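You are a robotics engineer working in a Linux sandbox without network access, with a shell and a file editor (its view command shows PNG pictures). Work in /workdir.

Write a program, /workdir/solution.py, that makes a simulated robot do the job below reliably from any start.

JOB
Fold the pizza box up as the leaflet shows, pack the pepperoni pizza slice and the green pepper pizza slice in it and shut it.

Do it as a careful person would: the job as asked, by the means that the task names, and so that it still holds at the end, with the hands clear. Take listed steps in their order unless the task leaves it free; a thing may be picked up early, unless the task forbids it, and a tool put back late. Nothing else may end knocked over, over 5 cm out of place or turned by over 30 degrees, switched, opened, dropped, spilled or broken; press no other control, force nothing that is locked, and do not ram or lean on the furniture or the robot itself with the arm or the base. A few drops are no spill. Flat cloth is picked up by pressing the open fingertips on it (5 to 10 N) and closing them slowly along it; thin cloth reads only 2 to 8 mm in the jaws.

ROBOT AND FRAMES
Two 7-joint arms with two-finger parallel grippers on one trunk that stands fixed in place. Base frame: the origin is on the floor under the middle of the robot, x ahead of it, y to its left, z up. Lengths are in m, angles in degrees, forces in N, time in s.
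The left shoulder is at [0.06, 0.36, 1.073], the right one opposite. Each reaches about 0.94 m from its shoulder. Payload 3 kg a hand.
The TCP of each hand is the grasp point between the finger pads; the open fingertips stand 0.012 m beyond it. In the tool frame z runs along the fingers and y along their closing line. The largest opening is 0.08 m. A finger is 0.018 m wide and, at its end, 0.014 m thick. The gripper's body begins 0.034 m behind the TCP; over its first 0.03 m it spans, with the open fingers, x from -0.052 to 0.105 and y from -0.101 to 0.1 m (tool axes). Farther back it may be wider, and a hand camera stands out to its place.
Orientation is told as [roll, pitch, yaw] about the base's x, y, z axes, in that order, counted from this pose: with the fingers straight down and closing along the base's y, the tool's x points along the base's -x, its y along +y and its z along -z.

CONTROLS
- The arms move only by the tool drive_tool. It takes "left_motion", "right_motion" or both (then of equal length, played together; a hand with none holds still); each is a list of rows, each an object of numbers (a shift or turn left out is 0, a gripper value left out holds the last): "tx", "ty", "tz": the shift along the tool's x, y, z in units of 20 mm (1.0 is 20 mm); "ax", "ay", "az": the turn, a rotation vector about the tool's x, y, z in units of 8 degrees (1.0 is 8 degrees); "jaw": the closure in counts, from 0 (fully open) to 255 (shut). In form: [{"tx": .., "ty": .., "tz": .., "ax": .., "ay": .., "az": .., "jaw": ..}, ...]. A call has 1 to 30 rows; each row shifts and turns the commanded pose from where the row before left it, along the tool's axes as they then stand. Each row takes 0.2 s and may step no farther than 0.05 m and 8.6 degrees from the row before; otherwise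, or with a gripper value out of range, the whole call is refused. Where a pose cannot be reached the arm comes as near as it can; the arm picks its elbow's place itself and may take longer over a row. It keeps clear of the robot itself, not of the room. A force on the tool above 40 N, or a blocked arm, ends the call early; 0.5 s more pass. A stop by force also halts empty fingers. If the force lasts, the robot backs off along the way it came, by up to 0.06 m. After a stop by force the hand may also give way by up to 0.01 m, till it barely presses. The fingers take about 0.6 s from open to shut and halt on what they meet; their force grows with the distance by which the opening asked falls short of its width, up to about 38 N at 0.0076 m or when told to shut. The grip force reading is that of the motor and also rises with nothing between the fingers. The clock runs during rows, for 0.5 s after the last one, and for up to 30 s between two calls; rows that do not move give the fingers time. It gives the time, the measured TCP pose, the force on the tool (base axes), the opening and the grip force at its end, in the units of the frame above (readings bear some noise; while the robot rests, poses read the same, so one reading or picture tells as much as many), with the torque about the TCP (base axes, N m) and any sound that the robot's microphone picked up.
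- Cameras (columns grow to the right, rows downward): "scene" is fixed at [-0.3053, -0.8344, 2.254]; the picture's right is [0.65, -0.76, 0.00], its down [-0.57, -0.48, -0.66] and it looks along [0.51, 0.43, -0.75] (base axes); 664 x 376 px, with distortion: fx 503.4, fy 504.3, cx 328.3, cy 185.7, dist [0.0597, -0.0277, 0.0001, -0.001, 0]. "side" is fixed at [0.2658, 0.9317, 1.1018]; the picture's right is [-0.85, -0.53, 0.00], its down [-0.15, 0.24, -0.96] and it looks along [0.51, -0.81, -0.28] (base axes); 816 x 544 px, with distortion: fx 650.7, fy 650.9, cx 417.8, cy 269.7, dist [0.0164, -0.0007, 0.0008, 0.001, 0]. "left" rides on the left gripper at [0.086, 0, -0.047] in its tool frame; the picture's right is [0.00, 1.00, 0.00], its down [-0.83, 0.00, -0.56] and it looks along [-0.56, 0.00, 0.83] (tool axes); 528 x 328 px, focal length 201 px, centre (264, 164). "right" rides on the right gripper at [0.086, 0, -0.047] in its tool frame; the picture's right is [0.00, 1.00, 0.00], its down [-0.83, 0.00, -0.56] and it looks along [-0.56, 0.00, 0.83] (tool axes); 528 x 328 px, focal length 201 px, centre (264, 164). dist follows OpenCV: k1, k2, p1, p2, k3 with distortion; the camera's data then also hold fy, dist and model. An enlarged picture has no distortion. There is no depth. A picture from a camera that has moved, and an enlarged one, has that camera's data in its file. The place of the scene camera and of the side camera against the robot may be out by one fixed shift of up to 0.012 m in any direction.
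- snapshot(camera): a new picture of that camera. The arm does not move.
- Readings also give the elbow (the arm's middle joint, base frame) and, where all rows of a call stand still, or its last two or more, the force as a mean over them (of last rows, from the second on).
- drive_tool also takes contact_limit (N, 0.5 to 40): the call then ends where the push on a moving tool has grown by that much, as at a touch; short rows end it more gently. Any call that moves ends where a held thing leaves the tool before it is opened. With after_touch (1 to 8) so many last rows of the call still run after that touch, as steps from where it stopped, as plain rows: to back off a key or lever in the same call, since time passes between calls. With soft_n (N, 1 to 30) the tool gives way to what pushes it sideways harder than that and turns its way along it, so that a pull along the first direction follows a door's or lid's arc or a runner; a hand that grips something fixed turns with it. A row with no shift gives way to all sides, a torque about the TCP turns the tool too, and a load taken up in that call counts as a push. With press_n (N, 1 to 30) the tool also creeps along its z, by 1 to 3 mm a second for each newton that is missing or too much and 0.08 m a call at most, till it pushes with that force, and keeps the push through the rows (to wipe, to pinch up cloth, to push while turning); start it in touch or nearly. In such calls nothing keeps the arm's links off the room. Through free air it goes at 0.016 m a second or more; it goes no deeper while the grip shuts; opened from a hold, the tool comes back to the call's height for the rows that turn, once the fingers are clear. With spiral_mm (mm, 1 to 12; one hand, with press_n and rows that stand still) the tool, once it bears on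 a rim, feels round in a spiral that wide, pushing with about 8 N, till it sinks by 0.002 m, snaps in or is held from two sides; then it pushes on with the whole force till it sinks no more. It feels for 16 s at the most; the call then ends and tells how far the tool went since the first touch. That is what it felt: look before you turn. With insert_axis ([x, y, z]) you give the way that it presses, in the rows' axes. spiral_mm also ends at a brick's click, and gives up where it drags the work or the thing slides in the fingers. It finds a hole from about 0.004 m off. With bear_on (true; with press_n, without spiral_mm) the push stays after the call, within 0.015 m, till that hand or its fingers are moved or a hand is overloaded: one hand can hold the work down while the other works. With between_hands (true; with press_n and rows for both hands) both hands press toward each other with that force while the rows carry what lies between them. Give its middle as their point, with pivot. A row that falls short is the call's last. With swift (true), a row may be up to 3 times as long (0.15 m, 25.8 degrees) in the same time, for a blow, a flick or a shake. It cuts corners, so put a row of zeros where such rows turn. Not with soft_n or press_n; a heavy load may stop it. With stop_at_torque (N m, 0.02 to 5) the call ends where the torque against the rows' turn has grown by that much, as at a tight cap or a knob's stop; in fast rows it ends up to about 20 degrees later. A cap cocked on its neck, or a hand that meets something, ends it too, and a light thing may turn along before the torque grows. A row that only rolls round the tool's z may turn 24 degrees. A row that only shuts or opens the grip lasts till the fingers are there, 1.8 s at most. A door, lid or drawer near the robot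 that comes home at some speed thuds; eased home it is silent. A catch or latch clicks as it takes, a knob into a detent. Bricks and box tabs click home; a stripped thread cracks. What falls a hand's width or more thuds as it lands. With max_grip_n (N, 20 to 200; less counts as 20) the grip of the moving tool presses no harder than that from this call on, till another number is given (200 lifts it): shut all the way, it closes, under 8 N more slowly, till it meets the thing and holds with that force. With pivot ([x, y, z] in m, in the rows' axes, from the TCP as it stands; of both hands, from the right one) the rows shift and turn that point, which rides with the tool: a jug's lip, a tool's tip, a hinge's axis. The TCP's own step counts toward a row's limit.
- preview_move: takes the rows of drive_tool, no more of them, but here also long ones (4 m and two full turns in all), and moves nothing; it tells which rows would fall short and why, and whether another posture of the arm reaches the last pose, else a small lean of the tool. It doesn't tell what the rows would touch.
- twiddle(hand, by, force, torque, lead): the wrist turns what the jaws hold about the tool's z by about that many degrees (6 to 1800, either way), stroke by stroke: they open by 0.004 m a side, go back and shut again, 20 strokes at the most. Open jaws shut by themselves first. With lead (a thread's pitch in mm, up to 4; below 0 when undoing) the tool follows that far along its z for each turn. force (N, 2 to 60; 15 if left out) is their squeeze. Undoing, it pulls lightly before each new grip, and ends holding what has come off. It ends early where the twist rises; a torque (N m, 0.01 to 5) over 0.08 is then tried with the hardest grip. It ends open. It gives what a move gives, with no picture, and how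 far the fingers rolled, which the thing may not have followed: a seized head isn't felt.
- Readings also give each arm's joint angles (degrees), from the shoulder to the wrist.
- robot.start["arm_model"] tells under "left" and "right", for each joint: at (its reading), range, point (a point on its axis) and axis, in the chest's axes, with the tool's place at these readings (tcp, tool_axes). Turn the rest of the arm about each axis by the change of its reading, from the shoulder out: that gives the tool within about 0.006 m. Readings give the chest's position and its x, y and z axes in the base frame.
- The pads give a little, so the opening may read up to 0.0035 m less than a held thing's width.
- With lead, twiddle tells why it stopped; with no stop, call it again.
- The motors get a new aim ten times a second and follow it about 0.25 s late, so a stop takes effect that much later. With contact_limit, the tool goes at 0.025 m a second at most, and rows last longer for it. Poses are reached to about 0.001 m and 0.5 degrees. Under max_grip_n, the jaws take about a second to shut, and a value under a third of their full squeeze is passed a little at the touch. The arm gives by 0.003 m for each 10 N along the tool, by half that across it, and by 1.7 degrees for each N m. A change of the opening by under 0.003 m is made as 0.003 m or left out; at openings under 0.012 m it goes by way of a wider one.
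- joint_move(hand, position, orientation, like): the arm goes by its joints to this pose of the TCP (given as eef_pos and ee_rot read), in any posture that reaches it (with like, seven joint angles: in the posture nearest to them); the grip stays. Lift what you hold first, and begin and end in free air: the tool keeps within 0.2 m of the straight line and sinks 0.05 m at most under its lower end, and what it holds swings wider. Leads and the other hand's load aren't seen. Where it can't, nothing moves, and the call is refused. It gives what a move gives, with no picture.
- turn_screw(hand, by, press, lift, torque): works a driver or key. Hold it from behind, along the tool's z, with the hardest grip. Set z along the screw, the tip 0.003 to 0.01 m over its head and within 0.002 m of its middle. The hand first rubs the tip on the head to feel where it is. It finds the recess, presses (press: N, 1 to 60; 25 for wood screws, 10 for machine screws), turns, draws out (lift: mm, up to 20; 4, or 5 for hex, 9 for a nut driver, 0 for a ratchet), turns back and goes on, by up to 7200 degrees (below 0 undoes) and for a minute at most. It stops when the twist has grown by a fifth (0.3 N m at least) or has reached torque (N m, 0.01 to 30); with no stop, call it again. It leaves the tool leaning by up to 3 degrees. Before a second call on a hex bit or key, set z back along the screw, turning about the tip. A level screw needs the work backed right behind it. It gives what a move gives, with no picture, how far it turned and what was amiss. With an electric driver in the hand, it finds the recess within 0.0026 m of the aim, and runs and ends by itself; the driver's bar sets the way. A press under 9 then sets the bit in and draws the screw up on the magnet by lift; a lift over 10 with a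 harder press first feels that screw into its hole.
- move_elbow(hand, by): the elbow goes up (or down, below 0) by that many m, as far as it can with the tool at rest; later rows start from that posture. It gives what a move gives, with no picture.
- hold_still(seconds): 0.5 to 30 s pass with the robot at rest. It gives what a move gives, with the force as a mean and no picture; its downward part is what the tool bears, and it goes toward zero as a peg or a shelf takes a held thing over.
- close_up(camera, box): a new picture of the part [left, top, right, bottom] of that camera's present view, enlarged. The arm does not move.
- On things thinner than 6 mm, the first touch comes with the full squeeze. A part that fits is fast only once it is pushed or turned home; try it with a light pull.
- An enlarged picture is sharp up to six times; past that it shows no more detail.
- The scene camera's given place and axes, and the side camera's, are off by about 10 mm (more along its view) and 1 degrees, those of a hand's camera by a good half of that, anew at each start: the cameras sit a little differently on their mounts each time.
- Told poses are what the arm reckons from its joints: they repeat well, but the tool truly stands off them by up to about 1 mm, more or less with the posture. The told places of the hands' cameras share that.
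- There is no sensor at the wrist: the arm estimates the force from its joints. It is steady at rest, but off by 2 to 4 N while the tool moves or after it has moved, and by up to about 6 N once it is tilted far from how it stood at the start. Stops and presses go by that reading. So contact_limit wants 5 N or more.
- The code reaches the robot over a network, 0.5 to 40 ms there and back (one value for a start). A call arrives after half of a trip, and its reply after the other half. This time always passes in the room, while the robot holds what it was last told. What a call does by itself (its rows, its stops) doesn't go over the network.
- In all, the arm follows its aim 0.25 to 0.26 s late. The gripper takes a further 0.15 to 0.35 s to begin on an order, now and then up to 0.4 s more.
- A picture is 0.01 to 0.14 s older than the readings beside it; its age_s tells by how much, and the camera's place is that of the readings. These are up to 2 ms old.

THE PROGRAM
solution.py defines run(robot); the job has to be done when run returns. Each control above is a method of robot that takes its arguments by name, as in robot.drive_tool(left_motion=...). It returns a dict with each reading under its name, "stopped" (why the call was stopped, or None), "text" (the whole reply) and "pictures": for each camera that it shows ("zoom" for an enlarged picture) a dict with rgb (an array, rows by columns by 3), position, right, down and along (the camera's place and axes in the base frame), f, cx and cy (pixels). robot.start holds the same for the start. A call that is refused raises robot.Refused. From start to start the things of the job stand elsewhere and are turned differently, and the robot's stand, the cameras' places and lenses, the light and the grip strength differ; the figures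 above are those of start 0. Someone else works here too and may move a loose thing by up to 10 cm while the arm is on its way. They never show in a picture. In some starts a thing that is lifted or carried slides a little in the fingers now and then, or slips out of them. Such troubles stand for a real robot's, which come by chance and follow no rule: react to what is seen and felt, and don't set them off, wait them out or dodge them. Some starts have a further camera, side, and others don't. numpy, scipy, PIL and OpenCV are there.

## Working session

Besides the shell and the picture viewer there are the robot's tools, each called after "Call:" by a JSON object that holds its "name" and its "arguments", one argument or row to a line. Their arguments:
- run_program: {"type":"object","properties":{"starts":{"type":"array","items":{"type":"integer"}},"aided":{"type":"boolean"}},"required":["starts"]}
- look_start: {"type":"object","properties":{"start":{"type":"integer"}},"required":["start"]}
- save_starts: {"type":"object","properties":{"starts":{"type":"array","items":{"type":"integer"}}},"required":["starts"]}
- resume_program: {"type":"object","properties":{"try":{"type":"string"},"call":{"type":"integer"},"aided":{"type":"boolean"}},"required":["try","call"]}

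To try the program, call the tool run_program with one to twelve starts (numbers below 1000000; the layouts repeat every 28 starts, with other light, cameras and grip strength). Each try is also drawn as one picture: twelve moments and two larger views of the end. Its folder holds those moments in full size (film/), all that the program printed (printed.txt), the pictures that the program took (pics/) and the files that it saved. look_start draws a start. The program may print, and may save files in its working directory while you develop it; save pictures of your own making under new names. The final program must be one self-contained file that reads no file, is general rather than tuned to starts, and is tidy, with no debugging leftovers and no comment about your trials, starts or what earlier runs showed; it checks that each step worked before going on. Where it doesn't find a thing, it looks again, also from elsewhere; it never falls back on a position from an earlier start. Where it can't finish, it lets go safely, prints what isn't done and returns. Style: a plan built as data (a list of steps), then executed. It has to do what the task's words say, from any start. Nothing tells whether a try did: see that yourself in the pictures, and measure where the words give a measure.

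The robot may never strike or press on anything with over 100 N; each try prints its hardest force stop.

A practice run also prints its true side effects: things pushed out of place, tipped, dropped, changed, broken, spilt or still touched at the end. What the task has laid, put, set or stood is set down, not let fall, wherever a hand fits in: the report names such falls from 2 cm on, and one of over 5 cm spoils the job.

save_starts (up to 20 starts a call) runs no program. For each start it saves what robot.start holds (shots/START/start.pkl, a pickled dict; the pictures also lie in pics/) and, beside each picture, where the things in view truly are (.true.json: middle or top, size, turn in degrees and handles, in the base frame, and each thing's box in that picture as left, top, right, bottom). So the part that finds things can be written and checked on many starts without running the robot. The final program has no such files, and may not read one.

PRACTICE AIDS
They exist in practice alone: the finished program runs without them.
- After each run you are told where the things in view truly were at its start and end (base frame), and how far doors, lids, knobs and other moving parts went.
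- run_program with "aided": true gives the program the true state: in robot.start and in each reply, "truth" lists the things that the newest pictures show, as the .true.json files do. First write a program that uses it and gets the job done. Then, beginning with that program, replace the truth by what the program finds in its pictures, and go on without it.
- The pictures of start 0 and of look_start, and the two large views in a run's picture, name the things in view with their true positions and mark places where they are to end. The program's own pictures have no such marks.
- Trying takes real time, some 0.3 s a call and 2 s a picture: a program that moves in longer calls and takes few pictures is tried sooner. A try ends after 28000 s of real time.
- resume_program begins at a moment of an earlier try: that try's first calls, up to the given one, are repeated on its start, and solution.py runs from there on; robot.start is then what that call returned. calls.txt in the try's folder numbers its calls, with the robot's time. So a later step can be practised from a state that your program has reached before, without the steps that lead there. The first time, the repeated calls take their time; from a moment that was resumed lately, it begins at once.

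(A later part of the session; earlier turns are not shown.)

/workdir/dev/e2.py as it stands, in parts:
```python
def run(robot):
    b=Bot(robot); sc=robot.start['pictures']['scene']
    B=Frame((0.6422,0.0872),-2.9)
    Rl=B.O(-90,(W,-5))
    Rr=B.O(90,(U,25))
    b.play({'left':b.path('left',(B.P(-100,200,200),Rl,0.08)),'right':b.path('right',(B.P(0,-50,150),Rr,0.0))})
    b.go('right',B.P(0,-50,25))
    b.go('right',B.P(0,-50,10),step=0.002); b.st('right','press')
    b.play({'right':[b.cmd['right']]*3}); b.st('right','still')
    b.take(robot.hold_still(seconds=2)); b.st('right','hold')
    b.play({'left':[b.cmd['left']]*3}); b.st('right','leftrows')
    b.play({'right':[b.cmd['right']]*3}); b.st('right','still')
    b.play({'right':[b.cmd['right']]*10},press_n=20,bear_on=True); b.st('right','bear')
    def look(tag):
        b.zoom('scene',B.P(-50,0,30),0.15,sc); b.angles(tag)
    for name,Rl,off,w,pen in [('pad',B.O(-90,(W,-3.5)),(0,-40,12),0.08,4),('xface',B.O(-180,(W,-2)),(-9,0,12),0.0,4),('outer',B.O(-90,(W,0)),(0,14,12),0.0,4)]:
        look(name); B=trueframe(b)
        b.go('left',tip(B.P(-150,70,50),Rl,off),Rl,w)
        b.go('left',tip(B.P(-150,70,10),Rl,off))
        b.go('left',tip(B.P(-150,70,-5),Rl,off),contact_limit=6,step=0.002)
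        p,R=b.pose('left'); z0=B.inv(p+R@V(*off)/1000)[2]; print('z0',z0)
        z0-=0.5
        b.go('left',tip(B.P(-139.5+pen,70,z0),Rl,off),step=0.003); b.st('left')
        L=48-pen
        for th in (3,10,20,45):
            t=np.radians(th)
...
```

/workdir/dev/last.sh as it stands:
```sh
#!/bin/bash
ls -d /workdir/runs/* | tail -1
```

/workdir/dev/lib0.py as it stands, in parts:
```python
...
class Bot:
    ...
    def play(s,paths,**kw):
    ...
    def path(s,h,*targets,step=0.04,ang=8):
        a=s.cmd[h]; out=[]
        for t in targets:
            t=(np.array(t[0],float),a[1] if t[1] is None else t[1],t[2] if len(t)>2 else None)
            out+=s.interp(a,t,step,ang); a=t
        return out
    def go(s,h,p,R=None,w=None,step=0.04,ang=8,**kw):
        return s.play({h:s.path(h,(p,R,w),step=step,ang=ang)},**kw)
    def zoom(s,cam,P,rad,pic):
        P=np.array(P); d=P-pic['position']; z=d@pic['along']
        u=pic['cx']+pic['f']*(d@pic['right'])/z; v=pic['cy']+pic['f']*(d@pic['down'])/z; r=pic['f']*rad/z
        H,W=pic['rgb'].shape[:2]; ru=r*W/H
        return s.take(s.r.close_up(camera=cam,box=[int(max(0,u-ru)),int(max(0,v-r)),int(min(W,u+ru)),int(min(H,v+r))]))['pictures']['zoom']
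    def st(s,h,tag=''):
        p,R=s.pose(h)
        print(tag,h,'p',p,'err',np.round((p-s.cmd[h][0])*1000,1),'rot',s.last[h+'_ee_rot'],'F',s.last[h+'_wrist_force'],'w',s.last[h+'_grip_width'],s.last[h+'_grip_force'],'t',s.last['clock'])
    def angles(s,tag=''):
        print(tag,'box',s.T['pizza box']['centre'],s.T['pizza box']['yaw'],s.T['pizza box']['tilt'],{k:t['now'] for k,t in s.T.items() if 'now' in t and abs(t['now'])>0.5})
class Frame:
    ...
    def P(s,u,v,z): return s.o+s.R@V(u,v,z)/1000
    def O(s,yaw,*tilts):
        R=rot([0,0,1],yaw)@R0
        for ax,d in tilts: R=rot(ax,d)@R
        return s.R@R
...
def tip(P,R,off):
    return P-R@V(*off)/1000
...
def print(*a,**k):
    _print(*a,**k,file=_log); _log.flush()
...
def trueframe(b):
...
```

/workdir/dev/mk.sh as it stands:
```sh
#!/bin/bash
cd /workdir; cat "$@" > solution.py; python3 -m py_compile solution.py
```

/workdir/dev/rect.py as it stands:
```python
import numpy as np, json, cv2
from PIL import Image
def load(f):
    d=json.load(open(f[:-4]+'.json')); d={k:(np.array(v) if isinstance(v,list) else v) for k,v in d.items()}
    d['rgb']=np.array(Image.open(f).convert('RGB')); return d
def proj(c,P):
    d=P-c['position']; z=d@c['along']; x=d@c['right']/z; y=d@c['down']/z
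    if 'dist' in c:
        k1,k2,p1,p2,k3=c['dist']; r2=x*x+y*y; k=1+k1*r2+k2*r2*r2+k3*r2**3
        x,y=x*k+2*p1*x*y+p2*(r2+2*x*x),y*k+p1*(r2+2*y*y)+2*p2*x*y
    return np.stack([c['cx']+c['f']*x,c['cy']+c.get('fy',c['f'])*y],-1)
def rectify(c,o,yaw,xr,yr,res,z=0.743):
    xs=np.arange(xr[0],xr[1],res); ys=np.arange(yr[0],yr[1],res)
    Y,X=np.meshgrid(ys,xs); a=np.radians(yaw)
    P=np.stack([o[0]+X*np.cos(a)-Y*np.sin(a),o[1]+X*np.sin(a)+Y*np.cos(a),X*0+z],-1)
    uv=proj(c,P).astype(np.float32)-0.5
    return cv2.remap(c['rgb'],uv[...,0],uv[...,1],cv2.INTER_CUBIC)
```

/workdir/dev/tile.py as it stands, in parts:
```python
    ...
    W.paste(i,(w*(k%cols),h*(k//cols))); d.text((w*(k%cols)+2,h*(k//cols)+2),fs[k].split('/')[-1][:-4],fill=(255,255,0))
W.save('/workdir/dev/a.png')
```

```bash
cd /workdir; python3 - <<'E'
s=open('dev/e2.py').read()
a=s.index("    b.go('right',B.P(0,-50,10)"); e=s.index("    def look")
s=s[:a]+"""    b.go('right',B.P(0,-50,19),step=0.003)
    for z in (15,12,9,6,3):
        b.go('right',B.P(0,-50,z),step=0.001); b.st('right',z)
"""+s[e:]
s=s.replace("('xface',B.O(-180,(W,-2)),(-9,0,12),0.0,4)","('xface',B.O(-180,(W,0)),(-9,0,12),0.0,4)").replace("B.P(-150,70","B.P(-165,70")
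s=s.replace("(-9,0,12)","(9,0,12)")
open('dev/e2.py','w').write(s)
E
dev/mk.sh dev/lib0.py dev/e2.py
```

```text
(no output)
```

Call:
{"name": "run_program", "arguments": {
  "starts": [1],
  "aided": true
}}

```text
start 1: the program ran to its end; ended at 71 s after 55 calls; force stops 2, the hardest at 40 N; side effects: pizza box is still touched; picture: runs/009_start1/film.png
truly, at the start (base frame, m): pizza box middle [0.642, 0.087, 0.741], turned -3.0 degrees; pepperoni pizza slice middle [0.618, -0.292, 0.761], turned -115.0 degrees; pizza box inside top [0.642, 0.088, 0.743], turned -3.0 degrees; green pepper pizza slice middle [0.759, -0.367, 0.761], turned -120.0 degrees; pizza box left back ear middle [0.532, 0.212, 0.741], turned to 0.0 degrees (shut 90.0, open 0.0); pizza box back wall middle [0.648, 0.207, 0.741], turned to -0.0 degrees (shut 90.0, open 0.0); pizza box left side middle [0.526, 0.092, 0.741], turned to 0.0 degrees (shut 90.0, open 0.0); pizza box left lid wing middle [0.548, 0.331, 0.741], turned to 0.0 degrees (shut 90.0, open 0.0); pizza box lid middle [0.653, 0.323, 0.741], turned to 0.0 degrees (shut 90.0, open 0.0); pizza box right back ear middle [0.763, 0.201, 0.741], turned to 0.0 degrees (shut 90.0, open 0.0); pizza box right side middle [0.757, 0.081, 0.741], turned to 0.0 degrees (shut 90.0, open 0.0); pizza box left front ear middle [0.521, -0.03, 0.741], turned to -0.0 degrees (shut 90.0, open 0.0); serving board middle [0.688, -0.329, 0.746], turned -118.0 degrees; pizza box front wall middle [0.636, -0.034, 0.741], turned to -0.0 degrees (shut 90.0, open 0.0); pizza box wall top middle [0.635, -0.061, 0.741], turned to -0.0 degrees (shut 90.0, open 0.0); pizza box right lid wing middle [0.759, 0.321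, 0.741], turned to 0.0 degrees (shut 90.0, open 0.0)
truly, at the end (base frame, m): pizza box middle [0.653, 0.088, 0.741], turned -3.0 degrees; pepperoni pizza slice middle [0.618, -0.292, 0.761], turned -115.0 degrees; pizza box inside top [0.653, 0.09, 0.743], turned -3.0 degrees; green pepper pizza slice middle [0.759, -0.367, 0.761], turned -120.0 degrees; pizza box front wall middle [0.646, -0.033, 0.742], turned to 0.0 degrees (shut 90.0, open 0.0); pizza box left back ear middle [0.545, 0.215, 0.742], turned to 0.0 degrees (shut 90.0, open 0.0); pizza box wall top middle [0.644, -0.06, 0.742], turned to -0.0 degrees (shut 90.0, open 0.0); pizza box left side middle [0.538, 0.095, 0.741], turned to 0.0 degrees (shut 90.0, open 0.0); pizza box inner wall middle [0.643, -0.087, 0.742], turned to -0.0 degrees (shut 90.0, open 0.0); pizza box left front ear middle [0.531, -0.027, 0.742], turned to 0.0 degrees (shut 90.0, open 0.0); pizza box right side middle [0.769, 0.081, 0.742], turned to 0.0 degrees (shut 90.0, open 0.0); pizza box right front ear middle [0.761, -0.041, 0.742], turned to 0.0 degrees (shut 90.0, open 0.0); pizza box back wall middle [0.661, 0.209, 0.741], turned to 0.0 degrees (shut 90.0, open 0.0); pizza box left lid wing middle [0.562, 0.333, 0.741], turned to 0.0 degrees (shut 90.0, open 0.0); pizza box right back ear middle [0.776, 0.201, 0.742], turned to 0.0 degrees (shut 90.0, open 0.0); pizza box lid middle [0.668, 0.324, 0.741], turned to -0.0 degrees (shut 90.0, open 0.0)
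truly, parts that move: pizza box left back ear turns from 90 (shut) to 0 (open) degrees: 0 at the start, 0 to 0 on the way, 0 at the end; pizza box back wall turns from 90 (shut) to 0 (open) degrees: -0 at the start, -0 to -0 on the way, 0 at the end; pizza box left side turns from 90 (shut) to 0 (open) degrees: 0 at the start, 0 to 0.4 on the way, 0 at the end; pizza box left lid wing turns from 90 (shut) to 0 (open) degrees: 0 at the start, 0 to 0 on the way, 0 at the end; pizza box lid turns from 90 (shut) to 0 (open) degrees: 0 at the start, 0 to 0 on the way, -0 at the end; pizza box right back ear turns from 90 (shut) to 0 (open) degrees: 0 at the start, 0 to 0 on the way, 0 at the end; pizza box right side turns from 90 (shut) to 0 (open) degrees: 0 at the start, 0 to 0 on the way, 0 at the end; pizza box left front ear turns from 90 (shut) to 0 (open) degrees: -0 at the start, -0 to -0 on the way, 0 at the end
```

```bash
cd /workdir; d=$(dev/last.sh); cat $d/log.txt | cut -c1-150
```

```text
15 right p [0.6384 0.0381 0.7569] err [-1.3  0.8  1.9] rot [0.1, -25.1, 87.1] F [1.5, 0.3, 1.7] w 0.0 16.3 t 6.9
12 right p [0.6384 0.0381 0.7568] err [-1.3  0.8  4.8] rot [0.1, -25.1, 87.2] F [-1.2, -1.0, 8.1] w 0.0 16.3 t 8.2
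9 right p [0.6384 0.0381 0.7567] err [-1.3  0.8  7.7] rot [0.0, -25.1, 87.2] F [-3.5, -2.1, 14.0] w 0.0 16.3 t 9.5
6 right p [0.6385 0.0381 0.7566] err [-1.2  0.8 10.6] rot [0.0, -25.1, 87.2] F [-5.8, -3.3, 19.8] w 0.0 16.6 t 10.8
3 right p [0.6387 0.0382 0.7565] err [-1.   0.9 13.5] rot [-0.1, -25.1, 87.2] F [-8.1, -4.3, 25.7] w 0.0 16.7 t 12.2
pad box [0.642, 0.087, 0.741] -3.0 0 {}
STOP stopped in row 8 (left hand): the force on the tool changed by as much as was asked; the commanded pose now lies on the row's line, as far along 
z0 0.5804408375433834
 left p [0.5477 0.1612 0.7547] err [-1.8  0.2  0.2] rot [3.2, 0.0, -92.7] F [-3.0, 1.1, 3.2] w 0.08 0.1 t 20.1
3 left p [0.5491 0.1605 0.7562] err [-0.5 -0.5 -0.6] rot [3.5, 0.0, -92.7] F [-0.4, 0.2, 0.2] w 0.08 0.0 t 21.7
3 box [0.645, 0.087, 0.741] -3.0 0 {}
10 left p [0.5488 0.1605 0.7621] err [-1.4 -0.5 -0. ] rot [3.5, 0.0, -92.7] F [-0.1, 0.4, 0.0] w 0.08 0.0 t 22.9
10 box [0.645, 0.087, 0.741] -3.0 0 {}
20 left p [0.5508 0.16   0.77  ] err [-1.4 -0.9  0.5] rot [3.6, 0.0, -92.7] F [0.1, 0.3, 0.0] w 0.08 0.1 t 24.2
20 box [0.645, 0.087, 0.741] -3.0 0 {}
45 left p [0.561  0.16   0.7855] err [-1.4 -0.4 -0.1] rot [3.5, 0.0, -92.7] F [0.1, -0.8, -0.7] w 0.08 0.0 t 26.8
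45 box [0.645, 0.087, 0.741] -3.0 0 {}
 right p [0.6401 0.0384 0.7569] err [ 0.4  1.1 13.9] rot [-0.2, -25.1, 87.3] F [1.5, -0.2, 1.0] w 0.0 16.5 t 28.1
rel box [0.645, 0.087, 0.741] -3.0 0 {}
xface box [0.645, 0.087, 0.741] -3.0 0 {}
STOP stopped in row 7 (left hand): the force on the tool passed its limit at 40 N (the readings are from after the stop); the commanded pose is now th
z0 0.7000731081066024
STOP stopped in row 1 (left hand): the force on the tool passed its limit at 40 N (the readings are from after the stop); the commanded pose is now th
 left p [0.4743 0.1665 0.752 ] err [0. 0. 0.] rot [-0.2, 0.0, 177.1] F [1.2, -0.3, 0.7] w 0.0 0.1 t 34.4
3 left p [0.5044 0.165  0.7547] err [-0.7 -0.2  0.2] rot [-0.2, 0.0, 177.1] F [-0.5, -0.4, 0.2] w 0.0 0.0 t 38.1
3 box [0.649, 0.087, 0.741] -3.0 0 {}
10 left p [0.5046 0.1652 0.7603] err [-1.1  0.   0.5] rot [-0.2, 0.0, 177.1] F [0.2, -0.3, 0.0] w 0.0 0.0 t 39.3
10 box [0.649, 0.087, 0.741] -3.0 0 {}
20 left p [0.5069 0.165  0.768 ] err [-0.8 -0.1  0.8] rot [-0.2, 0.0, 177.1] F [0.0, 0.8, -0.1] w 0.0 0.1 t 40.6
20 box [0.649, 0.087, 0.741] -3.0 0 {}
45 left p [0.5166 0.1646 0.784 ] err [-1.3  0.2  0.7] rot [-0.2, 0.0, 177.1] F [-0.8, -0.9, -0.2] w 0.0 0.1 t 43.2
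45 box [0.649, 0.087, 0.741] -3.0 0 {}
 right p [0.6394 0.0385 0.757 ] err [-0.3  1.2 14. ] rot [-0.1, -25.2, 87.3] F [0.9, 1.4, -1.2] w 0.0 16.4 t 44.5
rel box [0.649, 0.087, 0.742] -3.0 0 {}
outer box [0.649, 0.087, 0.742] -3.0 0 {}
STOP stopped in row 7 (left hand): the force on the tool changed by as much as was asked; the commanded pose now lies on the row's line, as far along 
z0 -0.07547416670561356
 left p [0.5033 0.1663 0.752 ] err [-0.8  0.   0.6] rot [0.1, 0.2, -93.0] F [-0.4, -2.3, 0.2] w 0.0 0.1 t 53.2
3 left p [0.5031 0.1665 0.754 ] err [-1.   0.2  0.3] rot [0.1, 0.2, -93.0] F [0.0, -2.1, 0.0] w 0.0 0.1 t 54.1
3 box [0.653, 0.088, 0.741] -4.0 0 {}
10 left p [0.504  0.1665 0.7595] err [-0.7  0.3  0.4] rot [0.1, 0.2, -93.1] F [0.5, -2.3, -0.9] w 0.0 0.0 t 55.3
10 box [0.653, 0.088, 0.741] -4.0 0 {}
20 left p [0.5061 0.1664 0.7671] err [-0.6  0.3  0.6] rot [0.1, 0.2, -93.1] F [0.4, -1.4, -1.5] w 0.0 0.0 t 56.6
20 box [0.653, 0.088, 0.741] -4.0 0 {}
45 left p [0.5165 0.1656 0.7828] err [-0.4  0.1  0.3] rot [0.1, 0.2, -93.0] F [-1.0, -1.5, -1.1] w 0.0 0.0 t 59.2
45 box [0.653, 0.088, 0.741] -3.0 0 {}
 right p [0.6393 0.0385 0.757 ] err [-0.4  1.2 14. ] rot [-0.1, -25.2, 87.3] F [0.5, 1.5, -1.6] w 0.0 16.4 t 60.5
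rel box [0.653, 0.088, 0.741] -3.0 0 {}
later box [0.653, 0.088, 0.741] -3.0 0 {}
 right p [0.6393 0.0385 0.757 ] err [-0.4  1.2 14. ] rot [-0.1, -25.2, 87.3] F [0.5, 1.5, -1.6] w 0.0 16.4 t 60.5
```

```bash
cd /workdir; cat > dev/e2.py <<'E'
def run(robot):
    b=Bot(robot); sc=robot.start['pictures']['scene']
    B=Frame((0.6422,0.0872),-2.9)
    Rl=B.O(-90,(W,-5))
    Rr=B.O(90,(U,25))
    b.play({'left':b.path('left',(B.P(-100,200,200),Rl,0.08)),'right':b.path('right',(B.P(0,-50,150),Rr,0.04))})
    b.go('right',B.P(0,-50,25))
    b.go('right',B.P(0,-50,19),step=0.003)
    b.go('right',B.P(0,-50,7),step=0.001); b.st('right')
    def look(tag):
        b.zoom('scene',B.P(-50,0,30),0.15,sc); b.angles(tag)
    for name,Rl,off,w,pen in [('pad',B.O(-90,(W,-3.5)),(0,-40,12),0.08,4),('xface',B.O(-180,(W,0)),(-9,0,12),0.01,4),('outer',B.O(-90,(W,0)),(0,19,12),0.01,4)]:
        look(name); B=trueframe(b)
        b.go('left',tip(B.P(-146,70,50),Rl,off),Rl,w)
        b.go('left',tip(B.P(-146,70,5),Rl,off),step=0.02)
        z0=-0.7
        b.go('left',tip(B.P(-146,70,z0),Rl,off),step=0.001); b.st('left')
        b.go('left',tip(B.P(-139.5+pen,70,z0),Rl,off),step=0.002); b.st('left')
        L=48-pen
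        for th in (3,10,20,45):
            t=np.radians(th)
            b.go('left',tip(B.P(-91.5-L*np.cos(t),70,z0+L*np.sin(t)),Rl,off),step=0.002); b.st('left',th)
            look(th)
        b.go('left',tip(B.P(-160,70,35),Rl,off),step=0.01); b.st('right')
        look('rel')
        if b.T['left side']['now']>3: break
    robot.hold_still(seconds=10)
    look('later'); b.st('right')
E
dev/mk.sh dev/lib0.py dev/e2.py
```

```text
(no output)
```

Call:
{"name": "run_program", "arguments": {
  "starts": [1],
  "aided": true
}}

```text
start 1: the program ran to its end; ended at 64 s after 51 calls; force stops 0; side effects: pizza box is still touched; picture: runs/010_start1/film.png
truly, at the start (base frame, m): pizza box middle [0.642, 0.087, 0.741], turned -3.0 degrees; pepperoni pizza slice middle [0.618, -0.292, 0.761], turned -115.0 degrees; pizza box inside top [0.642, 0.088, 0.743], turned -3.0 degrees; green pepper pizza slice middle [0.759, -0.367, 0.761], turned -120.0 degrees; pizza box left back ear middle [0.532, 0.212, 0.741], turned to 0.0 degrees (shut 90.0, open 0.0); pizza box back wall middle [0.648, 0.207, 0.741], turned to -0.0 degrees (shut 90.0, open 0.0); pizza box left side middle [0.526, 0.092, 0.741], turned to 0.0 degrees (shut 90.0, open 0.0); pizza box left lid wing middle [0.548, 0.331, 0.741], turned to 0.0 degrees (shut 90.0, open 0.0); pizza box lid middle [0.653, 0.323, 0.741], turned to 0.0 degrees (shut 90.0, open 0.0); pizza box right back ear middle [0.763, 0.201, 0.741], turned to 0.0 degrees (shut 90.0, open 0.0); pizza box right side middle [0.757, 0.081, 0.741], turned to 0.0 degrees (shut 90.0, open 0.0); pizza box left front ear middle [0.521, -0.03, 0.741], turned to -0.0 degrees (shut 90.0, open 0.0); serving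 board middle [0.688, -0.329, 0.746], turned -118.0 degrees; pizza box front wall middle [0.636, -0.034, 0.741], turned to -0.0 degrees (shut 90.0, open 0.0); pizza box wall top middle [0.635, -0.061, 0.741], turned to -0.0 degrees (shut 90.0, open 0.0); pizza box right lid wing middle [0.759, 0.321, 0.741], turned to 0.0 degrees (shut 90.0, open 0.0)
truly, at the end (base frame, m): pizza box middle [0.647, 0.086, 0.741], turned -4.0 degrees; pepperoni pizza slice middle [0.618, -0.292, 0.761], turned -115.0 degrees; pizza box inside top [0.647, 0.088, 0.743], turned -4.0 degrees; green pepper pizza slice middle [0.759, -0.367, 0.761], turned -120.0 degrees; pizza box front wall middle [0.638, -0.034, 0.742], turned to 0.0 degrees (shut 90.0, open 0.0); pizza box left back ear middle [0.54, 0.214, 0.742], turned to 0.2 degrees (shut 90.0, open 0.0); pizza box wall top middle [0.636, -0.062, 0.742], turned to -0.0 degrees (shut 90.0, open 0.0); pizza box left side middle [0.532, 0.094, 0.741], turned to 0.0 degrees (shut 90.0, open 0.0); pizza box inner wall middle [0.634, -0.089, 0.742], turned to -0.0 degrees (shut 90.0, open 0.0); pizza box right side middle [0.762, 0.078, 0.742], turned to 0.0 degrees (shut 90.0, open 0.0); pizza box left front ear middle [0.523, -0.028, 0.742], turned to 0.1 degrees (shut 90.0, open 0.0); pizza box right front ear middle [0.753, -0.044, 0.742], turned to 0.0 degrees (shut 90.0, open 0.0); pizza box back wall middle [0.656, 0.206, 0.741], turned to 0.0 degrees (shut 90.0, open 0.0); pizza box left lid wing middle [0.559, 0.332, 0.741], turned to 0.0 degrees (shut 90.0, open 0.0); pizza box right back ear middle [0.771, 0.198, 0.742], turned to 0.0 degrees (shut 90.0, open 0.0); pizza box lid middle [0.664, 0.322, 0.742], turned to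 -0.0 degrees (shut 90.0, open 0.0)
truly, parts that move: pizza box left back ear turns from 90 (shut) to 0 (open) degrees: 0 at the start, 0 to 0.2 on the way, 0.2 at the end; pizza box back wall turns from 90 (shut) to 0 (open) degrees: -0 at the start, -0 to -0 on the way, 0 at the end; pizza box left side turns from 90 (shut) to 0 (open) degrees: 0 at the start, 0 to 6.4 on the way, 0 at the end; pizza box left lid wing turns from 90 (shut) to 0 (open) degrees: 0 at the start, 0 to 0 on the way, 0 at the end; pizza box lid turns from 90 (shut) to 0 (open) degrees: 0 at the start, 0 to 0 on the way, -0 at the end; pizza box right back ear turns from 90 (shut) to 0 (open) degrees: 0 at the start, 0 to 0 on the way, 0 at the end; pizza box right side turns from 90 (shut) to 0 (open) degrees: 0 at the start, 0 to 0 on the way, 0 at the end; pizza box left front ear turns from 90 (shut) to 0 (open) degrees: -0 at the start, -0 to 0.1 on the way, 0.1 at the end
```

```bash
cd /workdir; d=$(dev/last.sh); cat $d/log.txt | cut -c1-150
```

```text
 right p [0.6389 0.0375 0.7568] err [-0.8  0.2  9.8] rot [0.0, -25.2, 87.2] F [-5.5, -1.9, 17.1] w 0.0402 0.1 t 8.9
pad box [0.642, 0.087, 0.741] -3.0 0 {}
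 left p [0.5388 0.1622 0.7548] err [-0.1  0.3  1.1] rot [3.3, 0.1, -92.8] F [0.8, -1.5, 2.2] w 0.08 0.1 t 14.1
 left p [0.5467 0.1625 0.7543] err [-2.7  1.1  0.6] rot [2.8, 0.2, -92.9] F [-6.4, -0.9, 2.6] w 0.08 0.1 t 15.8
3 left p [0.5478 0.1626 0.7552] err [-1.6  1.2 -0.8] rot [3.2, 0.2, -92.9] F [-4.1, -0.9, -1.6] w 0.08 0.0 t 16.8
3 box [0.644, 0.087, 0.741] -3.0 0 {'left side': 0.6}
10 left p [0.5497 0.1621 0.7619] err [-0.3  0.7  0.5] rot [3.5, -0.1, -92.9] F [-0.8, -0.2, -0.1] w 0.08 0.2 t 17.9
10 box [0.644, 0.087, 0.741] -3.0 0 {'left side': 1.0}
20 left p [0.5518 0.1616 0.7696] err [-0.2  0.3  0.8] rot [3.6, -0.1, -92.9] F [0.1, 0.3, 0.1] w 0.08 0.1 t 19.3
20 box [0.644, 0.087, 0.741] -3.0 0 {'left side': 1.0}
45 left p [0.5617 0.162  0.7846] err [-0.5  1.3 -0.2] rot [3.5, -0.1, -92.9] F [0.2, 0.2, 0.8] w 0.08 0.1 t 21.8
45 box [0.644, 0.087, 0.741] -3.0 0 {'left side': 0.9}
 right p [0.6408 0.0374 0.757 ] err [ 1.1  0.1 10. ] rot [-0.1, -25.3, 87.1] F [-0.9, -0.8, 15.1] w 0.0402 0.1 t 23.1
rel box [0.644, 0.087, 0.741] -3.0 0 {'left side': 0.9}
xface box [0.644, 0.087, 0.741] -3.0 0 {'left side': 0.9}
 left p [0.5102 0.1646 0.7545] err [-1.3  0.2  3.2] rot [0.1, 0.1, 177.2] F [-0.7, 2.0, 8.8] w 0.0097 0.5 t 29.7
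 left p [0.5192 0.1636 0.7547] err [-2.8 -0.2  3.4] rot [0.1, -0.1, 177.2] F [-7.8, -1.0, 11.0] w 0.0097 0.0 t 31.4
3 left p [0.5211 0.1636 0.7546] err [-1.  -0.2  1. ] rot [0.1, -0.1, 177.2] F [-1.3, -0.5, 2.9] w 0.0097 0.1 t 32.3
3 box [0.646, 0.086, 0.741] -4.0 0 {}
10 left p [0.5211 0.1639 0.7589] err [-1.6  0.1 -0. ] rot [0.2, -0.1, 177.2] F [0.5, -0.3, 0.2] w 0.0097 0.0 t 33.5
10 box [0.646, 0.086, 0.741] -4.0 0 {}
20 left p [0.5239 0.1642 0.7667] err [-0.8  0.6  0.4] rot [0.2, 0.0, 177.2] F [1.5, -0.9, -0.1] w 0.0097 0.2 t 34.8
20 box [0.646, 0.086, 0.741] -4.0 0 {}
45 left p [0.5338 0.1632 0.7833] err [-1.1  0.1  0.9] rot [0.2, 0.0, 177.2] F [0.3, -0.9, 0.3] w 0.0097 0.1 t 37.4
45 box [0.646, 0.086, 0.741] -4.0 0 {}
 right p [0.6414 0.0371 0.7568] err [ 1.7 -0.2  9.8] rot [-0.2, -25.3, 87.1] F [1.1, -0.7, 14.6] w 0.0398 0.1 t 38.7
rel box [0.646, 0.086, 0.741] -4.0 0 {}
outer box [0.646, 0.086, 0.741] -4.0 0 {}
 left p [0.4841 0.166  0.7516] err [-1.3 -0.1  0.3] rot [-0.1, -0.1, -93.0] F [0.3, -0.6, 1.6] w 0.0097 0.2 t 44.5
 left p [0.4926 0.1657 0.752 ] err [-3.3  0.2  0.7] rot [-0.3, 0.0, -93.1] F [-9.7, 0.6, 4.8] w 0.0074 0.1 t 46.2
3 left p [0.4929 0.166  0.7522] err [-3.   0.5 -1.4] rot [-0.4, 0.0, -93.0] F [-6.3, 1.2, -0.8] w 0.0086 0.1 t 47.1
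3 box [0.646, 0.086, 0.741] -4.0 0 {}
10 left p [0.4936 0.1662 0.7572] err [-2.9  0.7 -1.7] rot [-0.5, 0.0, -93.0] F [-4.6, 1.0, -3.0] w 0.0086 0.1 t 48.3
10 box [0.646, 0.086, 0.741] -4.0 0 {'left side': 6.4}
20 left p [0.498  0.1651 0.7667] err [-0.5 -0.2  0.4] rot [-0.1, -0.1, -93.0] F [0.6, -0.2, -0.5] w 0.0097 0.0 t 49.6
20 box [0.647, 0.086, 0.741] -4.0 0 {}
45 left p [0.5079 0.1645 0.7823] err [-0.8 -0.2 -0.1] rot [-0.1, -0.1, -93.0] F [0.1, -0.6, -0.1] w 0.0097 0.0 t 52.1
45 box [0.647, 0.086, 0.741] -4.0 0 {}
 right p [0.6423 0.0372 0.7568] err [ 2.6 -0.1  9.8] rot [-0.2, -25.3, 87.1] F [3.5, 0.1, 13.9] w 0.0398 0.1 t 53.5
rel box [0.647, 0.086, 0.741] -4.0 0 {}
later box [0.647, 0.086, 0.741] -4.0 0 {}
 right p [0.6423 0.0372 0.7568] err [ 2.6 -0.1  9.8] rot [-0.2, -25.3, 87.1] F [3.5, 0.1, 13.9] w 0.0398 0.1 t 53.5
```

```bash
cd /workdir; cat > dev/e2.py <<'E'
def run(robot):
    b=Bot(robot); sc=robot.start['pictures']['scene']
    B=Frame((0.6422,0.0872),-2.9)
    Rl=B.O(-90,(W,-5))
    Rr=B.O(90,(U,25))
    b.play({'left':b.path('left',(B.P(-100,200,200),Rl,0.08)),'right':b.path('right',(B.P(0,-20,150),Rr,0.08))})
    b.go('right',B.P(0,-20,25))
    b.go('right',B.P(0,-20,19),step=0.003)
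    b.go('right',B.P(0,-20,1),step=0.001); b.st('right')
    def look(tag):
        b.zoom('scene',B.P(-50,0,30),0.15,sc); print(tag,b.T['pizza box']['centre'],b.T['left side']['now'])
    for name,Rl,off,w,pen in [('pad',B.O(-90,(W,-3.5)),(0,-40,12),0.08,9),('xface',B.O(-180,(W,0)),(9,0,12),0.01,9),('outer',B.O(-90,(W,0)),(0,19,12),0.01,9)]:
        look(name); B=trueframe(b); v=75
        b.go('left',tip(B.P(-146,v,50),Rl,off),Rl,w)
        b.go('left',tip(B.P(-146,v,5),Rl,off),step=0.02)
        z0=-0.7
        b.go('left',tip(B.P(-146,v,z0),Rl,off),step=0.001)
        b.go('left',tip(B.P(-139.5+pen,v,z0),Rl,off),step=0.002); b.st('left')
        L=48-pen
        for th in (8,16,24,32,45,60):
            t=np.radians(th)
            b.go('left',tip(B.P(-91.5-L*np.cos(t),v,z0+L*np.sin(t)),Rl,off),step=0.002); b.st('left',th)
            look(th)
            if th>8 and b.T['left side']['now']<2: break
        b.go('left',tip(B.P(-165,v,35),Rl,off),step=0.01); b.st('right')
        look('rel')
        if b.T['left side']['now']>3: break
    robot.hold_still(seconds=10)
    look('later'); b.st('right')
E
dev/mk.sh dev/lib0.py dev/e2.py
```

```text
(no output)
```

Call:
{"name": "run_program", "arguments": {
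  "starts": [1],
  "aided": true
}}

```text
start 1: the program ran to its end; ended at 57 s after 39 calls; force stops 1, the hardest at 40 N; side effects: pizza box is still touched; picture: runs/011_start1/film.png
truly, at the start (base frame, m): pizza box middle [0.642, 0.087, 0.741], turned -3.0 degrees; pepperoni pizza slice middle [0.618, -0.292, 0.761], turned -115.0 degrees; pizza box inside top [0.642, 0.088, 0.743], turned -3.0 degrees; green pepper pizza slice middle [0.759, -0.367, 0.761], turned -120.0 degrees; pizza box left back ear middle [0.532, 0.212, 0.741], turned to 0.0 degrees (shut 90.0, open 0.0); pizza box back wall middle [0.648, 0.207, 0.741], turned to -0.0 degrees (shut 90.0, open 0.0); pizza box left side middle [0.526, 0.092, 0.741], turned to 0.0 degrees (shut 90.0, open 0.0); pizza box left lid wing middle [0.548, 0.331, 0.741], turned to 0.0 degrees (shut 90.0, open 0.0); pizza box lid middle [0.653, 0.323, 0.741], turned to 0.0 degrees (shut 90.0, open 0.0); pizza box right back ear middle [0.763, 0.201, 0.741], turned to 0.0 degrees (shut 90.0, open 0.0); pizza box right side middle [0.757, 0.081, 0.741], turned to 0.0 degrees (shut 90.0, open 0.0); pizza box left front ear middle [0.521, -0.03, 0.741], turned to -0.0 degrees (shut 90.0, open 0.0); serving board middle [0.688, -0.329, 0.746], turned -118.0 degrees; pizza box front wall middle [0.636, -0.034, 0.741], turned to -0.0 degrees (shut 90.0, open 0.0); pizza box wall top middle [0.635, -0.061, 0.741], turned to -0.0 degrees (shut 90.0, open 0.0); pizza box right lid wing middle [0.759, 0.321, 0.741], turned to 0.0 degrees (shut 90.0, open 0.0)
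truly, at the end (base frame, m): pizza box middle [0.659, 0.08, 0.741], turned -7.0 degrees; pepperoni pizza slice middle [0.618, -0.292, 0.761], turned -115.0 degrees; pizza box inside top [0.66, 0.081, 0.743], turned -7.0 degrees; green pepper pizza slice middle [0.759, -0.367, 0.761], turned -120.0 degrees; pizza box left back ear middle [0.56, 0.214, 0.742], turned to 0.1 degrees (shut 90.0, open 0.0); pizza box left side middle [0.545, 0.095, 0.742], turned to 1.0 degrees (shut 90.0, open 0.0); pizza box front wall middle [0.644, -0.04, 0.742], turned to 0.0 degrees (shut 90.0, open 0.0); pizza box right side middle [0.774, 0.065, 0.742], turned to 0.1 degrees (shut 90.0, open 0.0); pizza box wall top middle [0.64, -0.067, 0.742], turned to -0.0 degrees (shut 90.0, open 0.0); pizza box back wall middle [0.675, 0.199, 0.741], turned to 0.0 degrees (shut 90.0, open 0.0); pizza box left front ear middle [0.529, -0.027, 0.742], turned to 0.0 degrees (shut 90.0, open 0.0); pizza box inner wall middle [0.637, -0.094, 0.742], turned to -0.0 degrees (shut 90.0, open 0.0); pizza box right front ear middle [0.758, -0.057, 0.742], turned to 0.0 degrees (shut 90.0, open 0.0); pizza box right back ear middle [0.789, 0.184, 0.742], turned to 0.1 degrees (shut 90.0, open 0.0); pizza box left lid wing middle [0.585, 0.331, 0.742], turned to 0.0 degrees (shut 90.0, open 0.0); pizza box lid middle [0.69, 0.314, 0.741], turned to -0.0 degrees (shut 90.0, open 0.0)
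truly, parts that move: pizza box left back ear turns from 90 (shut) to 0 (open) degrees: 0 at the start, 0 to 0.1 on the way, 0.1 at the end; pizza box back wall turns from 90 (shut) to 0 (open) degrees: -0 at the start, -0 to -0 on the way, 0 at the end; pizza box left side turns from 90 (shut) to 0 (open) degrees: 0 at the start, 0 to 3.2 on the way, 1 at the end; pizza box left lid wing turns from 90 (shut) to 0 (open) degrees: 0 at the start, 0 to 0 on the way, 0 at the end; pizza box lid turns from 90 (shut) to 0 (open) degrees: 0 at the start, 0 to 0 on the way, -0 at the end; pizza box right back ear turns from 90 (shut) to 0 (open) degrees: 0 at the start, 0 to 0.1 on the way, 0.1 at the end; pizza box right side turns from 90 (shut) to 0 (open) degrees: 0 at the start, 0 to 0.1 on the way, 0.1 at the end; pizza box left front ear turns from 90 (shut) to 0 (open) degrees: -0 at the start, -0 to -0 on the way, 0 at the end
```

```bash
cd /workdir; d=$(dev/last.sh); cat $d/log.txt | cut -c1-150
```

```text
 right p [0.6416 0.0681 0.7564] err [ 0.4  0.9 15.4] rot [0.0, -24.9, 87.3] F [-7.4, -3.5, 28.4] w 0.08 0.0 t 9.9
pad [0.643, 0.087, 0.741] 0.0
STOP stopped in row 8 (right hand): the force on the tool passed its limit at 40 N (the readings are from after the stop); the commanded pose is now t
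 left p [0.5505 0.1671 0.7539] err [0. 0. 0.] rot [2.4, 0.1, -92.9] F [-1.7, -0.5, 2.6] w 0.08 0.1 t 18.1
8 left p [0.5539 0.1652 0.7597] err [-1.2 -0.8  0.6] rot [2.7, 0.1, -92.9] F [0.2, -0.6, -0.4] w 0.08 0.1 t 20.2
8 [0.648, 0.086, 0.741] 1.0
16 left p [0.5549 0.1661 0.7648] err [-1.4  0.1  0.3] rot [2.6, 0.1, -92.9] F [0.1, -0.2, -0.3] w 0.08 0.0 t 21.3
16 [0.648, 0.086, 0.741] 1.0
 right p [0.645  0.0678 0.7567] err [ 3.8  0.6 15.7] rot [0.1, -25.2, 86.9] F [2.1, 0.3, 2.1] w 0.08 0.0 t 22.9
rel [0.648, 0.086, 0.741] 1.0
xface [0.648, 0.086, 0.741] 1.0
 left p [0.5114 0.1714 0.7518] err [-2.2  0.7  0.5] rot [0.1, 0.1, 177.0] F [-3.5, 0.0, 2.3] w 0.0097 0.1 t 30.8
8 left p [0.5128 0.1702 0.7575] err [-1.2 -0.4  0.8] rot [0.1, 0.3, 177.1] F [0.3, -1.5, 0.1] w 0.0101 0.1 t 31.9
8 [0.654, 0.083, 0.741] 1.0
16 left p [0.5132 0.1709 0.7631] err [-1.9  0.3  1.1] rot [0.1, 0.3, 177.1] F [0.5, -0.7, -0.1] w 0.0101 0.0 t 33.0
16 [0.654, 0.083, 0.741] 1.0
 right p [0.6447 0.068  0.7567] err [ 3.5  0.8 15.7] rot [0.1, -25.2, 86.9] F [2.5, 0.3, 1.7] w 0.08 0.1 t 34.6
rel [0.654, 0.083, 0.741] 1.0
outer [0.654, 0.083, 0.741] 1.0
 left p [0.5099 0.1718 0.7519] err [-2.4  0.4  0.6] rot [0.2, 0.2, -92.9] F [-4.2, 0.8, 3.0] w 0.0097 0.1 t 42.5
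8 left p [0.5108 0.1713 0.7566] err [-1.9 -0.1 -0.1] rot [0.3, 0.2, -92.9] F [-1.5, -0.6, -0.9] w 0.0097 0.2 t 43.6
8 [0.66, 0.08, 0.741] 3.2
16 left p [0.5121 0.1716 0.7628] err [-1.7  0.3  0.8] rot [0.4, 0.2, -92.9] F [0.1, -1.0, 0.0] w 0.0101 0.0 t 44.8
16 [0.66, 0.08, 0.741] 1.0
 right p [0.6448 0.068  0.7567] err [ 3.6  0.8 15.7] rot [0.1, -25.2, 86.9] F [2.5, 0.2, 2.1] w 0.08 0.0 t 46.3
rel [0.659, 0.08, 0.741] 1.0
later [0.659, 0.08, 0.741] 1.0
 right p [0.6448 0.068  0.7567] err [ 3.6  0.8 15.7] rot [0.1, -25.2, 86.9] F [2.5, 0.2, 2.1] w 0.08 0.0 t 46.3
```

```bash
cd /workdir; cat > dev/e2.py <<'E'
def run(robot):
    b=Bot(robot); sc=robot.start['pictures']['scene']
    B=Frame((0.6422,0.0872),-2.9)
    Rl=B.O(-90,(W,-5))
    Rr=B.O(90,(U,25))
    b.play({'left':b.path('left',(B.P(-100,200,200),Rl,0.08)),'right':b.path('right',(B.P(0,-20,150),Rr,0.08))})
    def look(tag):
        b.zoom('scene',B.P(-50,0,30),0.15,sc); print(tag,b.T['pizza box']['centre'],b.T['left side']['now'])
    for name,Rl,off,w,pen,side in [('xface',B.O(-180,(W,0)),(9,0,12),0.01,7,0),('outer6',B.O(-90,(W,-6)),(0,19,12),0.01,8,0),('pad',B.O(-90,(W,-3.5)),(0,-40,12),0.08,8,0)]:
        b.go('right',B.P(0,-20,25))
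        b.go('right',B.P(0,-20,19),step=0.003)
        b.go('right',B.P(0,-20,7),step=0.001); b.st('right')
        look(name); B=trueframe(b); v=75
        b.go('left',tip(B.P(-146,v,50),Rl,off),Rl,w)
        b.go('left',tip(B.P(-146,v,5),Rl,off),step=0.02)
        z0=-0.5
        b.go('left',tip(B.P(-146,v,z0),Rl,off),step=0.001)
        b.go('left',tip(B.P(-139.5+pen,v,z0),Rl,off),step=0.002); b.st('left'); b.st('right')
        L=48-pen
        b.play({'left':[(tip(B.P(-91.5-L*np.cos(t),v,z0+L*np.sin(t)),Rl,off),Rl) for t in np.radians([5,12,20,30,40,50])]}); b.st('left')
        look('up')
        if b.T['left side']['now']>10:
            for th in (60,75,90):
                t=np.radians(th)
                b.go('left',tip(B.P(-91.5-L*np.cos(t),v,30),Rl,off),step=0.005); b.st('left',th)
                look(th)
        b.go('left',tip(B.P(-165,v,35),Rl,off),step=0.01); b.st('right')
        look('rel')
        if b.T['left side']['now']>3: break
    robot.hold_still(seconds=10)
    look('later'); b.st('right')
E
dev/mk.sh dev/lib0.py dev/e2.py
```

```text
(no output)
```

Call:
{"name": "run_program", "arguments": {
  "starts": [1],
  "aided": true
}}

```text
start 1: the program ran to its end; ended at 62 s after 39 calls; force stops 0; side effects: pizza box is still touched; picture: runs/012_start1/film.png
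truly, at the start (base frame, m): pizza box middle [0.642, 0.087, 0.741], turned -3.0 degrees; pepperoni pizza slice middle [0.618, -0.292, 0.761], turned -115.0 degrees; pizza box inside top [0.642, 0.088, 0.743], turned -3.0 degrees; green pepper pizza slice middle [0.759, -0.367, 0.761], turned -120.0 degrees; pizza box left back ear middle [0.532, 0.212, 0.741], turned to 0.0 degrees (shut 90.0, open 0.0); pizza box back wall middle [0.648, 0.207, 0.741], turned to -0.0 degrees (shut 90.0, open 0.0); pizza box left side middle [0.526, 0.092, 0.741], turned to 0.0 degrees (shut 90.0, open 0.0); pizza box left lid wing middle [0.548, 0.331, 0.741], turned to 0.0 degrees (shut 90.0, open 0.0); pizza box lid middle [0.653, 0.323, 0.741], turned to 0.0 degrees (shut 90.0, open 0.0); pizza box right back ear middle [0.763, 0.201, 0.741], turned to 0.0 degrees (shut 90.0, open 0.0); pizza box right side middle [0.757, 0.081, 0.741], turned to 0.0 degrees (shut 90.0, open 0.0); pizza box left front ear middle [0.521, -0.03, 0.741], turned to -0.0 degrees (shut 90.0, open 0.0); serving board middle [0.688, -0.329, 0.746], turned -118.0 degrees; pizza box front wall middle [0.636, -0.034, 0.741], turned to -0.0 degrees (shut 90.0, open 0.0); pizza box wall top middle [0.635, -0.061, 0.741], turned to -0.0 degrees (shut 90.0, open 0.0); pizza box right lid wing middle [0.759, 0.321, 0.741], turned to 0.0 degrees (shut 90.0, open 0.0)
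truly, at the end (base frame, m): pizza box middle [0.65, 0.085, 0.741], turned -5.0 degrees; pepperoni pizza slice middle [0.618, -0.292, 0.761], turned -115.0 degrees; pizza box inside top [0.65, 0.087, 0.743], turned -5.0 degrees; green pepper pizza slice middle [0.759, -0.367, 0.761], turned -120.0 degrees; pizza box left back ear middle [0.545, 0.214, 0.742], turned to 0.1 degrees (shut 90.0, open 0.0); pizza box left side middle [0.535, 0.094, 0.742], turned to 0.4 degrees (shut 90.0, open 0.0); pizza box front wall middle [0.641, -0.035, 0.741], turned to 0.0 degrees (shut 90.0, open 0.0); pizza box right side middle [0.766, 0.076, 0.742], turned to 0.0 degrees (shut 90.0, open 0.0); pizza box wall top middle [0.638, -0.062, 0.742], turned to -0.0 degrees (shut 90.0, open 0.0); pizza box back wall middle [0.66, 0.206, 0.741], turned to 0.0 degrees (shut 90.0, open 0.0); pizza box left front ear middle [0.525, -0.028, 0.742], turned to 0.0 degrees (shut 90.0, open 0.0); pizza box inner wall middle [0.636, -0.089, 0.742], turned to -0.0 degrees (shut 90.0, open 0.0); pizza box right front ear middle [0.756, -0.046, 0.742], turned to 0.0 degrees (shut 90.0, open 0.0); pizza box left lid wing middle [0.564, 0.332, 0.742], turned to 0.0 degrees (shut 90.0, open 0.0); pizza box right back ear middle [0.775, 0.196, 0.742], turned to 0.0 degrees (shut 90.0, open 0.0); pizza box lid middle [0.669, 0.321, 0.742], turned to -0.0 degrees (shut 90.0, open 0.0)
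truly, parts that move: pizza box left back ear turns from 90 (shut) to 0 (open) degrees: 0 at the start, 0 to 0.1 on the way, 0.1 at the end; pizza box back wall turns from 90 (shut) to 0 (open) degrees: -0 at the start, -0 to -0 on the way, 0 at the end; pizza box left side turns from 90 (shut) to 0 (open) degrees: 0 at the start, 0 to 1 on the way, 0.4 at the end; pizza box left lid wing turns from 90 (shut) to 0 (open) degrees: 0 at the start, 0 to 0 on the way, 0 at the end; pizza box lid turns from 90 (shut) to 0 (open) degrees: 0 at the start, 0 to 0 on the way, -0 at the end; pizza box right back ear turns from 90 (shut) to 0 (open) degrees: 0 at the start, 0 to 0 on the way, 0 at the end; pizza box right side turns from 90 (shut) to 0 (open) degrees: 0 at the start, 0 to 0 on the way, 0 at the end; pizza box left front ear turns from 90 (shut) to 0 (open) degrees: -0 at the start, -0 to -0 on the way, 0 at the end
```

```bash
cd /workdir; d=$(dev/last.sh); cat $d/log.txt | cut -c1-150
```

```text
 right p [0.6413 0.0672 0.7568] err [ 0.1 -0.   9.8] rot [0.0, -25.2, 87.2] F [-2.7, -1.1, 15.5] w 0.08 0.0 t 8.7
xface [0.642, 0.087, 0.741] 0.0
 left p [0.5012 0.1691 0.7519] err [-3.4  0.8  0.4] rot [-0.1, -0.2, 177.0] F [-8.5, 0.3, 2.3] w 0.0097 0.1 t 16.4
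 right p [0.6435 0.0671 0.7566] err [ 2.3 -0.1  9.6] rot [0.0, -25.3, 86.8] F [2.8, 0.7, 13.1] w 0.08 0.1 t 16.4
 left p [0.519  0.1673 0.7839] err [-0.3 -0.3  1. ] rot [0.0, 0.1, 177.1] F [-0.1, 0.2, -0.1] w 0.0101 0.0 t 18.1
up [0.645, 0.086, 0.741] 1.0
 right p [0.6436 0.0671 0.7565] err [ 2.4 -0.1  9.5] rot [0.0, -25.3, 86.8] F [2.9, 0.8, 12.7] w 0.0796 0.0 t 19.6
rel [0.645, 0.086, 0.741] 1.0
 right p [0.6414 0.0667 0.7567] err [-0.   0.1  9.7] rot [0.1, -25.2, 87.2] F [-3.9, -2.2, 16.4] w 0.08 0.0 t 24.8
outer6 [0.645, 0.086, 0.741] 1.0
 left p [0.4971 0.1707 0.7535] err [-1.5  0.3  4.1] rot [5.7, 0.0, -93.0] F [-4.6, 1.0, 11.4] w 0.0109 1.6 t 33.5
 right p [0.6416 0.0668 0.7567] err [0.2 0.2 9.7] rot [0.0, -25.3, 87.2] F [-1.4, -0.1, 16.8] w 0.08 0.1 t 33.5
 left p [0.512  0.1699 0.7813] err [-0.9  0.4  1.2] rot [6.0, 0.1, -93.0] F [0.8, -0.6, -0.9] w 0.0101 0.0 t 35.2
up [0.645, 0.086, 0.741] 0.1
 right p [0.6417 0.0668 0.7567] err [0.3 0.2 9.7] rot [0.0, -25.2, 87.2] F [-1.8, -0.6, 16.8] w 0.08 0.1 t 36.7
rel [0.645, 0.086, 0.741] 0.1
 right p [0.6436 0.0663 0.7567] err [-0.3  0.1  9.7] rot [0.1, -25.2, 87.1] F [-5.3, -2.2, 16.9] w 0.08 0.0 t 41.7
pad [0.646, 0.086, 0.741] 0.1
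 left p [0.5549 0.1688 0.7545] err [-3.6  1.4  0.6] rot [2.9, 0.2, -93.0] F [-7.8, 1.6, 3.8] w 0.08 0.7 t 47.8
 right p [0.646  0.0658 0.7568] err [ 2.1 -0.4  9.8] rot [0.0, -25.3, 86.8] F [1.6, 1.2, 14.4] w 0.08 0.0 t 47.8
 left p [0.5718 0.1672 0.7857] err [-0.9  0.7  1.1] rot [3.5, 0.1, -92.8] F [0.6, -0.3, -0.1] w 0.08 0.1 t 49.5
up [0.65, 0.085, 0.741] 0.4
 right p [0.6467 0.0656 0.7566] err [ 2.8 -0.6  9.6] rot [0.0, -25.3, 86.8] F [3.4, 1.1, 13.7] w 0.08 0.0 t 51.0
rel [0.65, 0.085, 0.741] 0.4
later [0.65, 0.085, 0.741] 0.4
 right p [0.6467 0.0656 0.7566] err [ 2.8 -0.6  9.6] rot [0.0, -25.3, 86.8] F [3.4, 1.1, 13.7] w 0.08 0.0 t 51.0
```

```bash
cd /workdir; python3 - <<'E'
import sys; sys.path.insert(0,'/workdir/dev')
from rect import *
import pickle
ims=[]
for s in range(28):
    d=pickle.load(open(f'/workdir/shots/{s}/start.pkl','rb'))['pictures']
    out=None
    for n in ['scene','side','right','left'][::-1]:
        c=d[n]
        im=rectify(c,(0,0),0,(0.25,1.2),(-0.7,0.9),0.005,0.741)
        if n in('left','right'):
            mk=np.zeros_like(c['rgb']); mk[:215]=255
            m=rectify(dict(c,rgb=mk),(0,0),0,(0.25,1.2),(-0.7,0.9),0.005,0.741)[...,0]<250; im[m]=0
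        if out is None: out=im
        else:
            m=(out.sum(2)==0); out[m]=im[m]
    out=np.ascontiguousarray(out[::-1,::-1])
    for x in (0.4,0.5,0.6): 
        r=int((1.2-x)/0.005); cv2.line(out,(0,r),(15,r),(255,0,0)); cv2.line(out,(305,r),(320,r),(255,0,0))
    cv2.line(out,(180,175),(180,190),(255,0,0))
    cv2.putText(out,str(s),(3,14),0,0.5,(255,255,0))
    ims.append(out)
H,W=ims[0].shape[:2]
ims+= [ims[0]*0]*2
Image.fromarray(np.vstack([np.hstack(ims[i*5:i*5+5]) for i in range(6)])).save('/workdir/dev/a.png')
E
```

```text
(no output)
```

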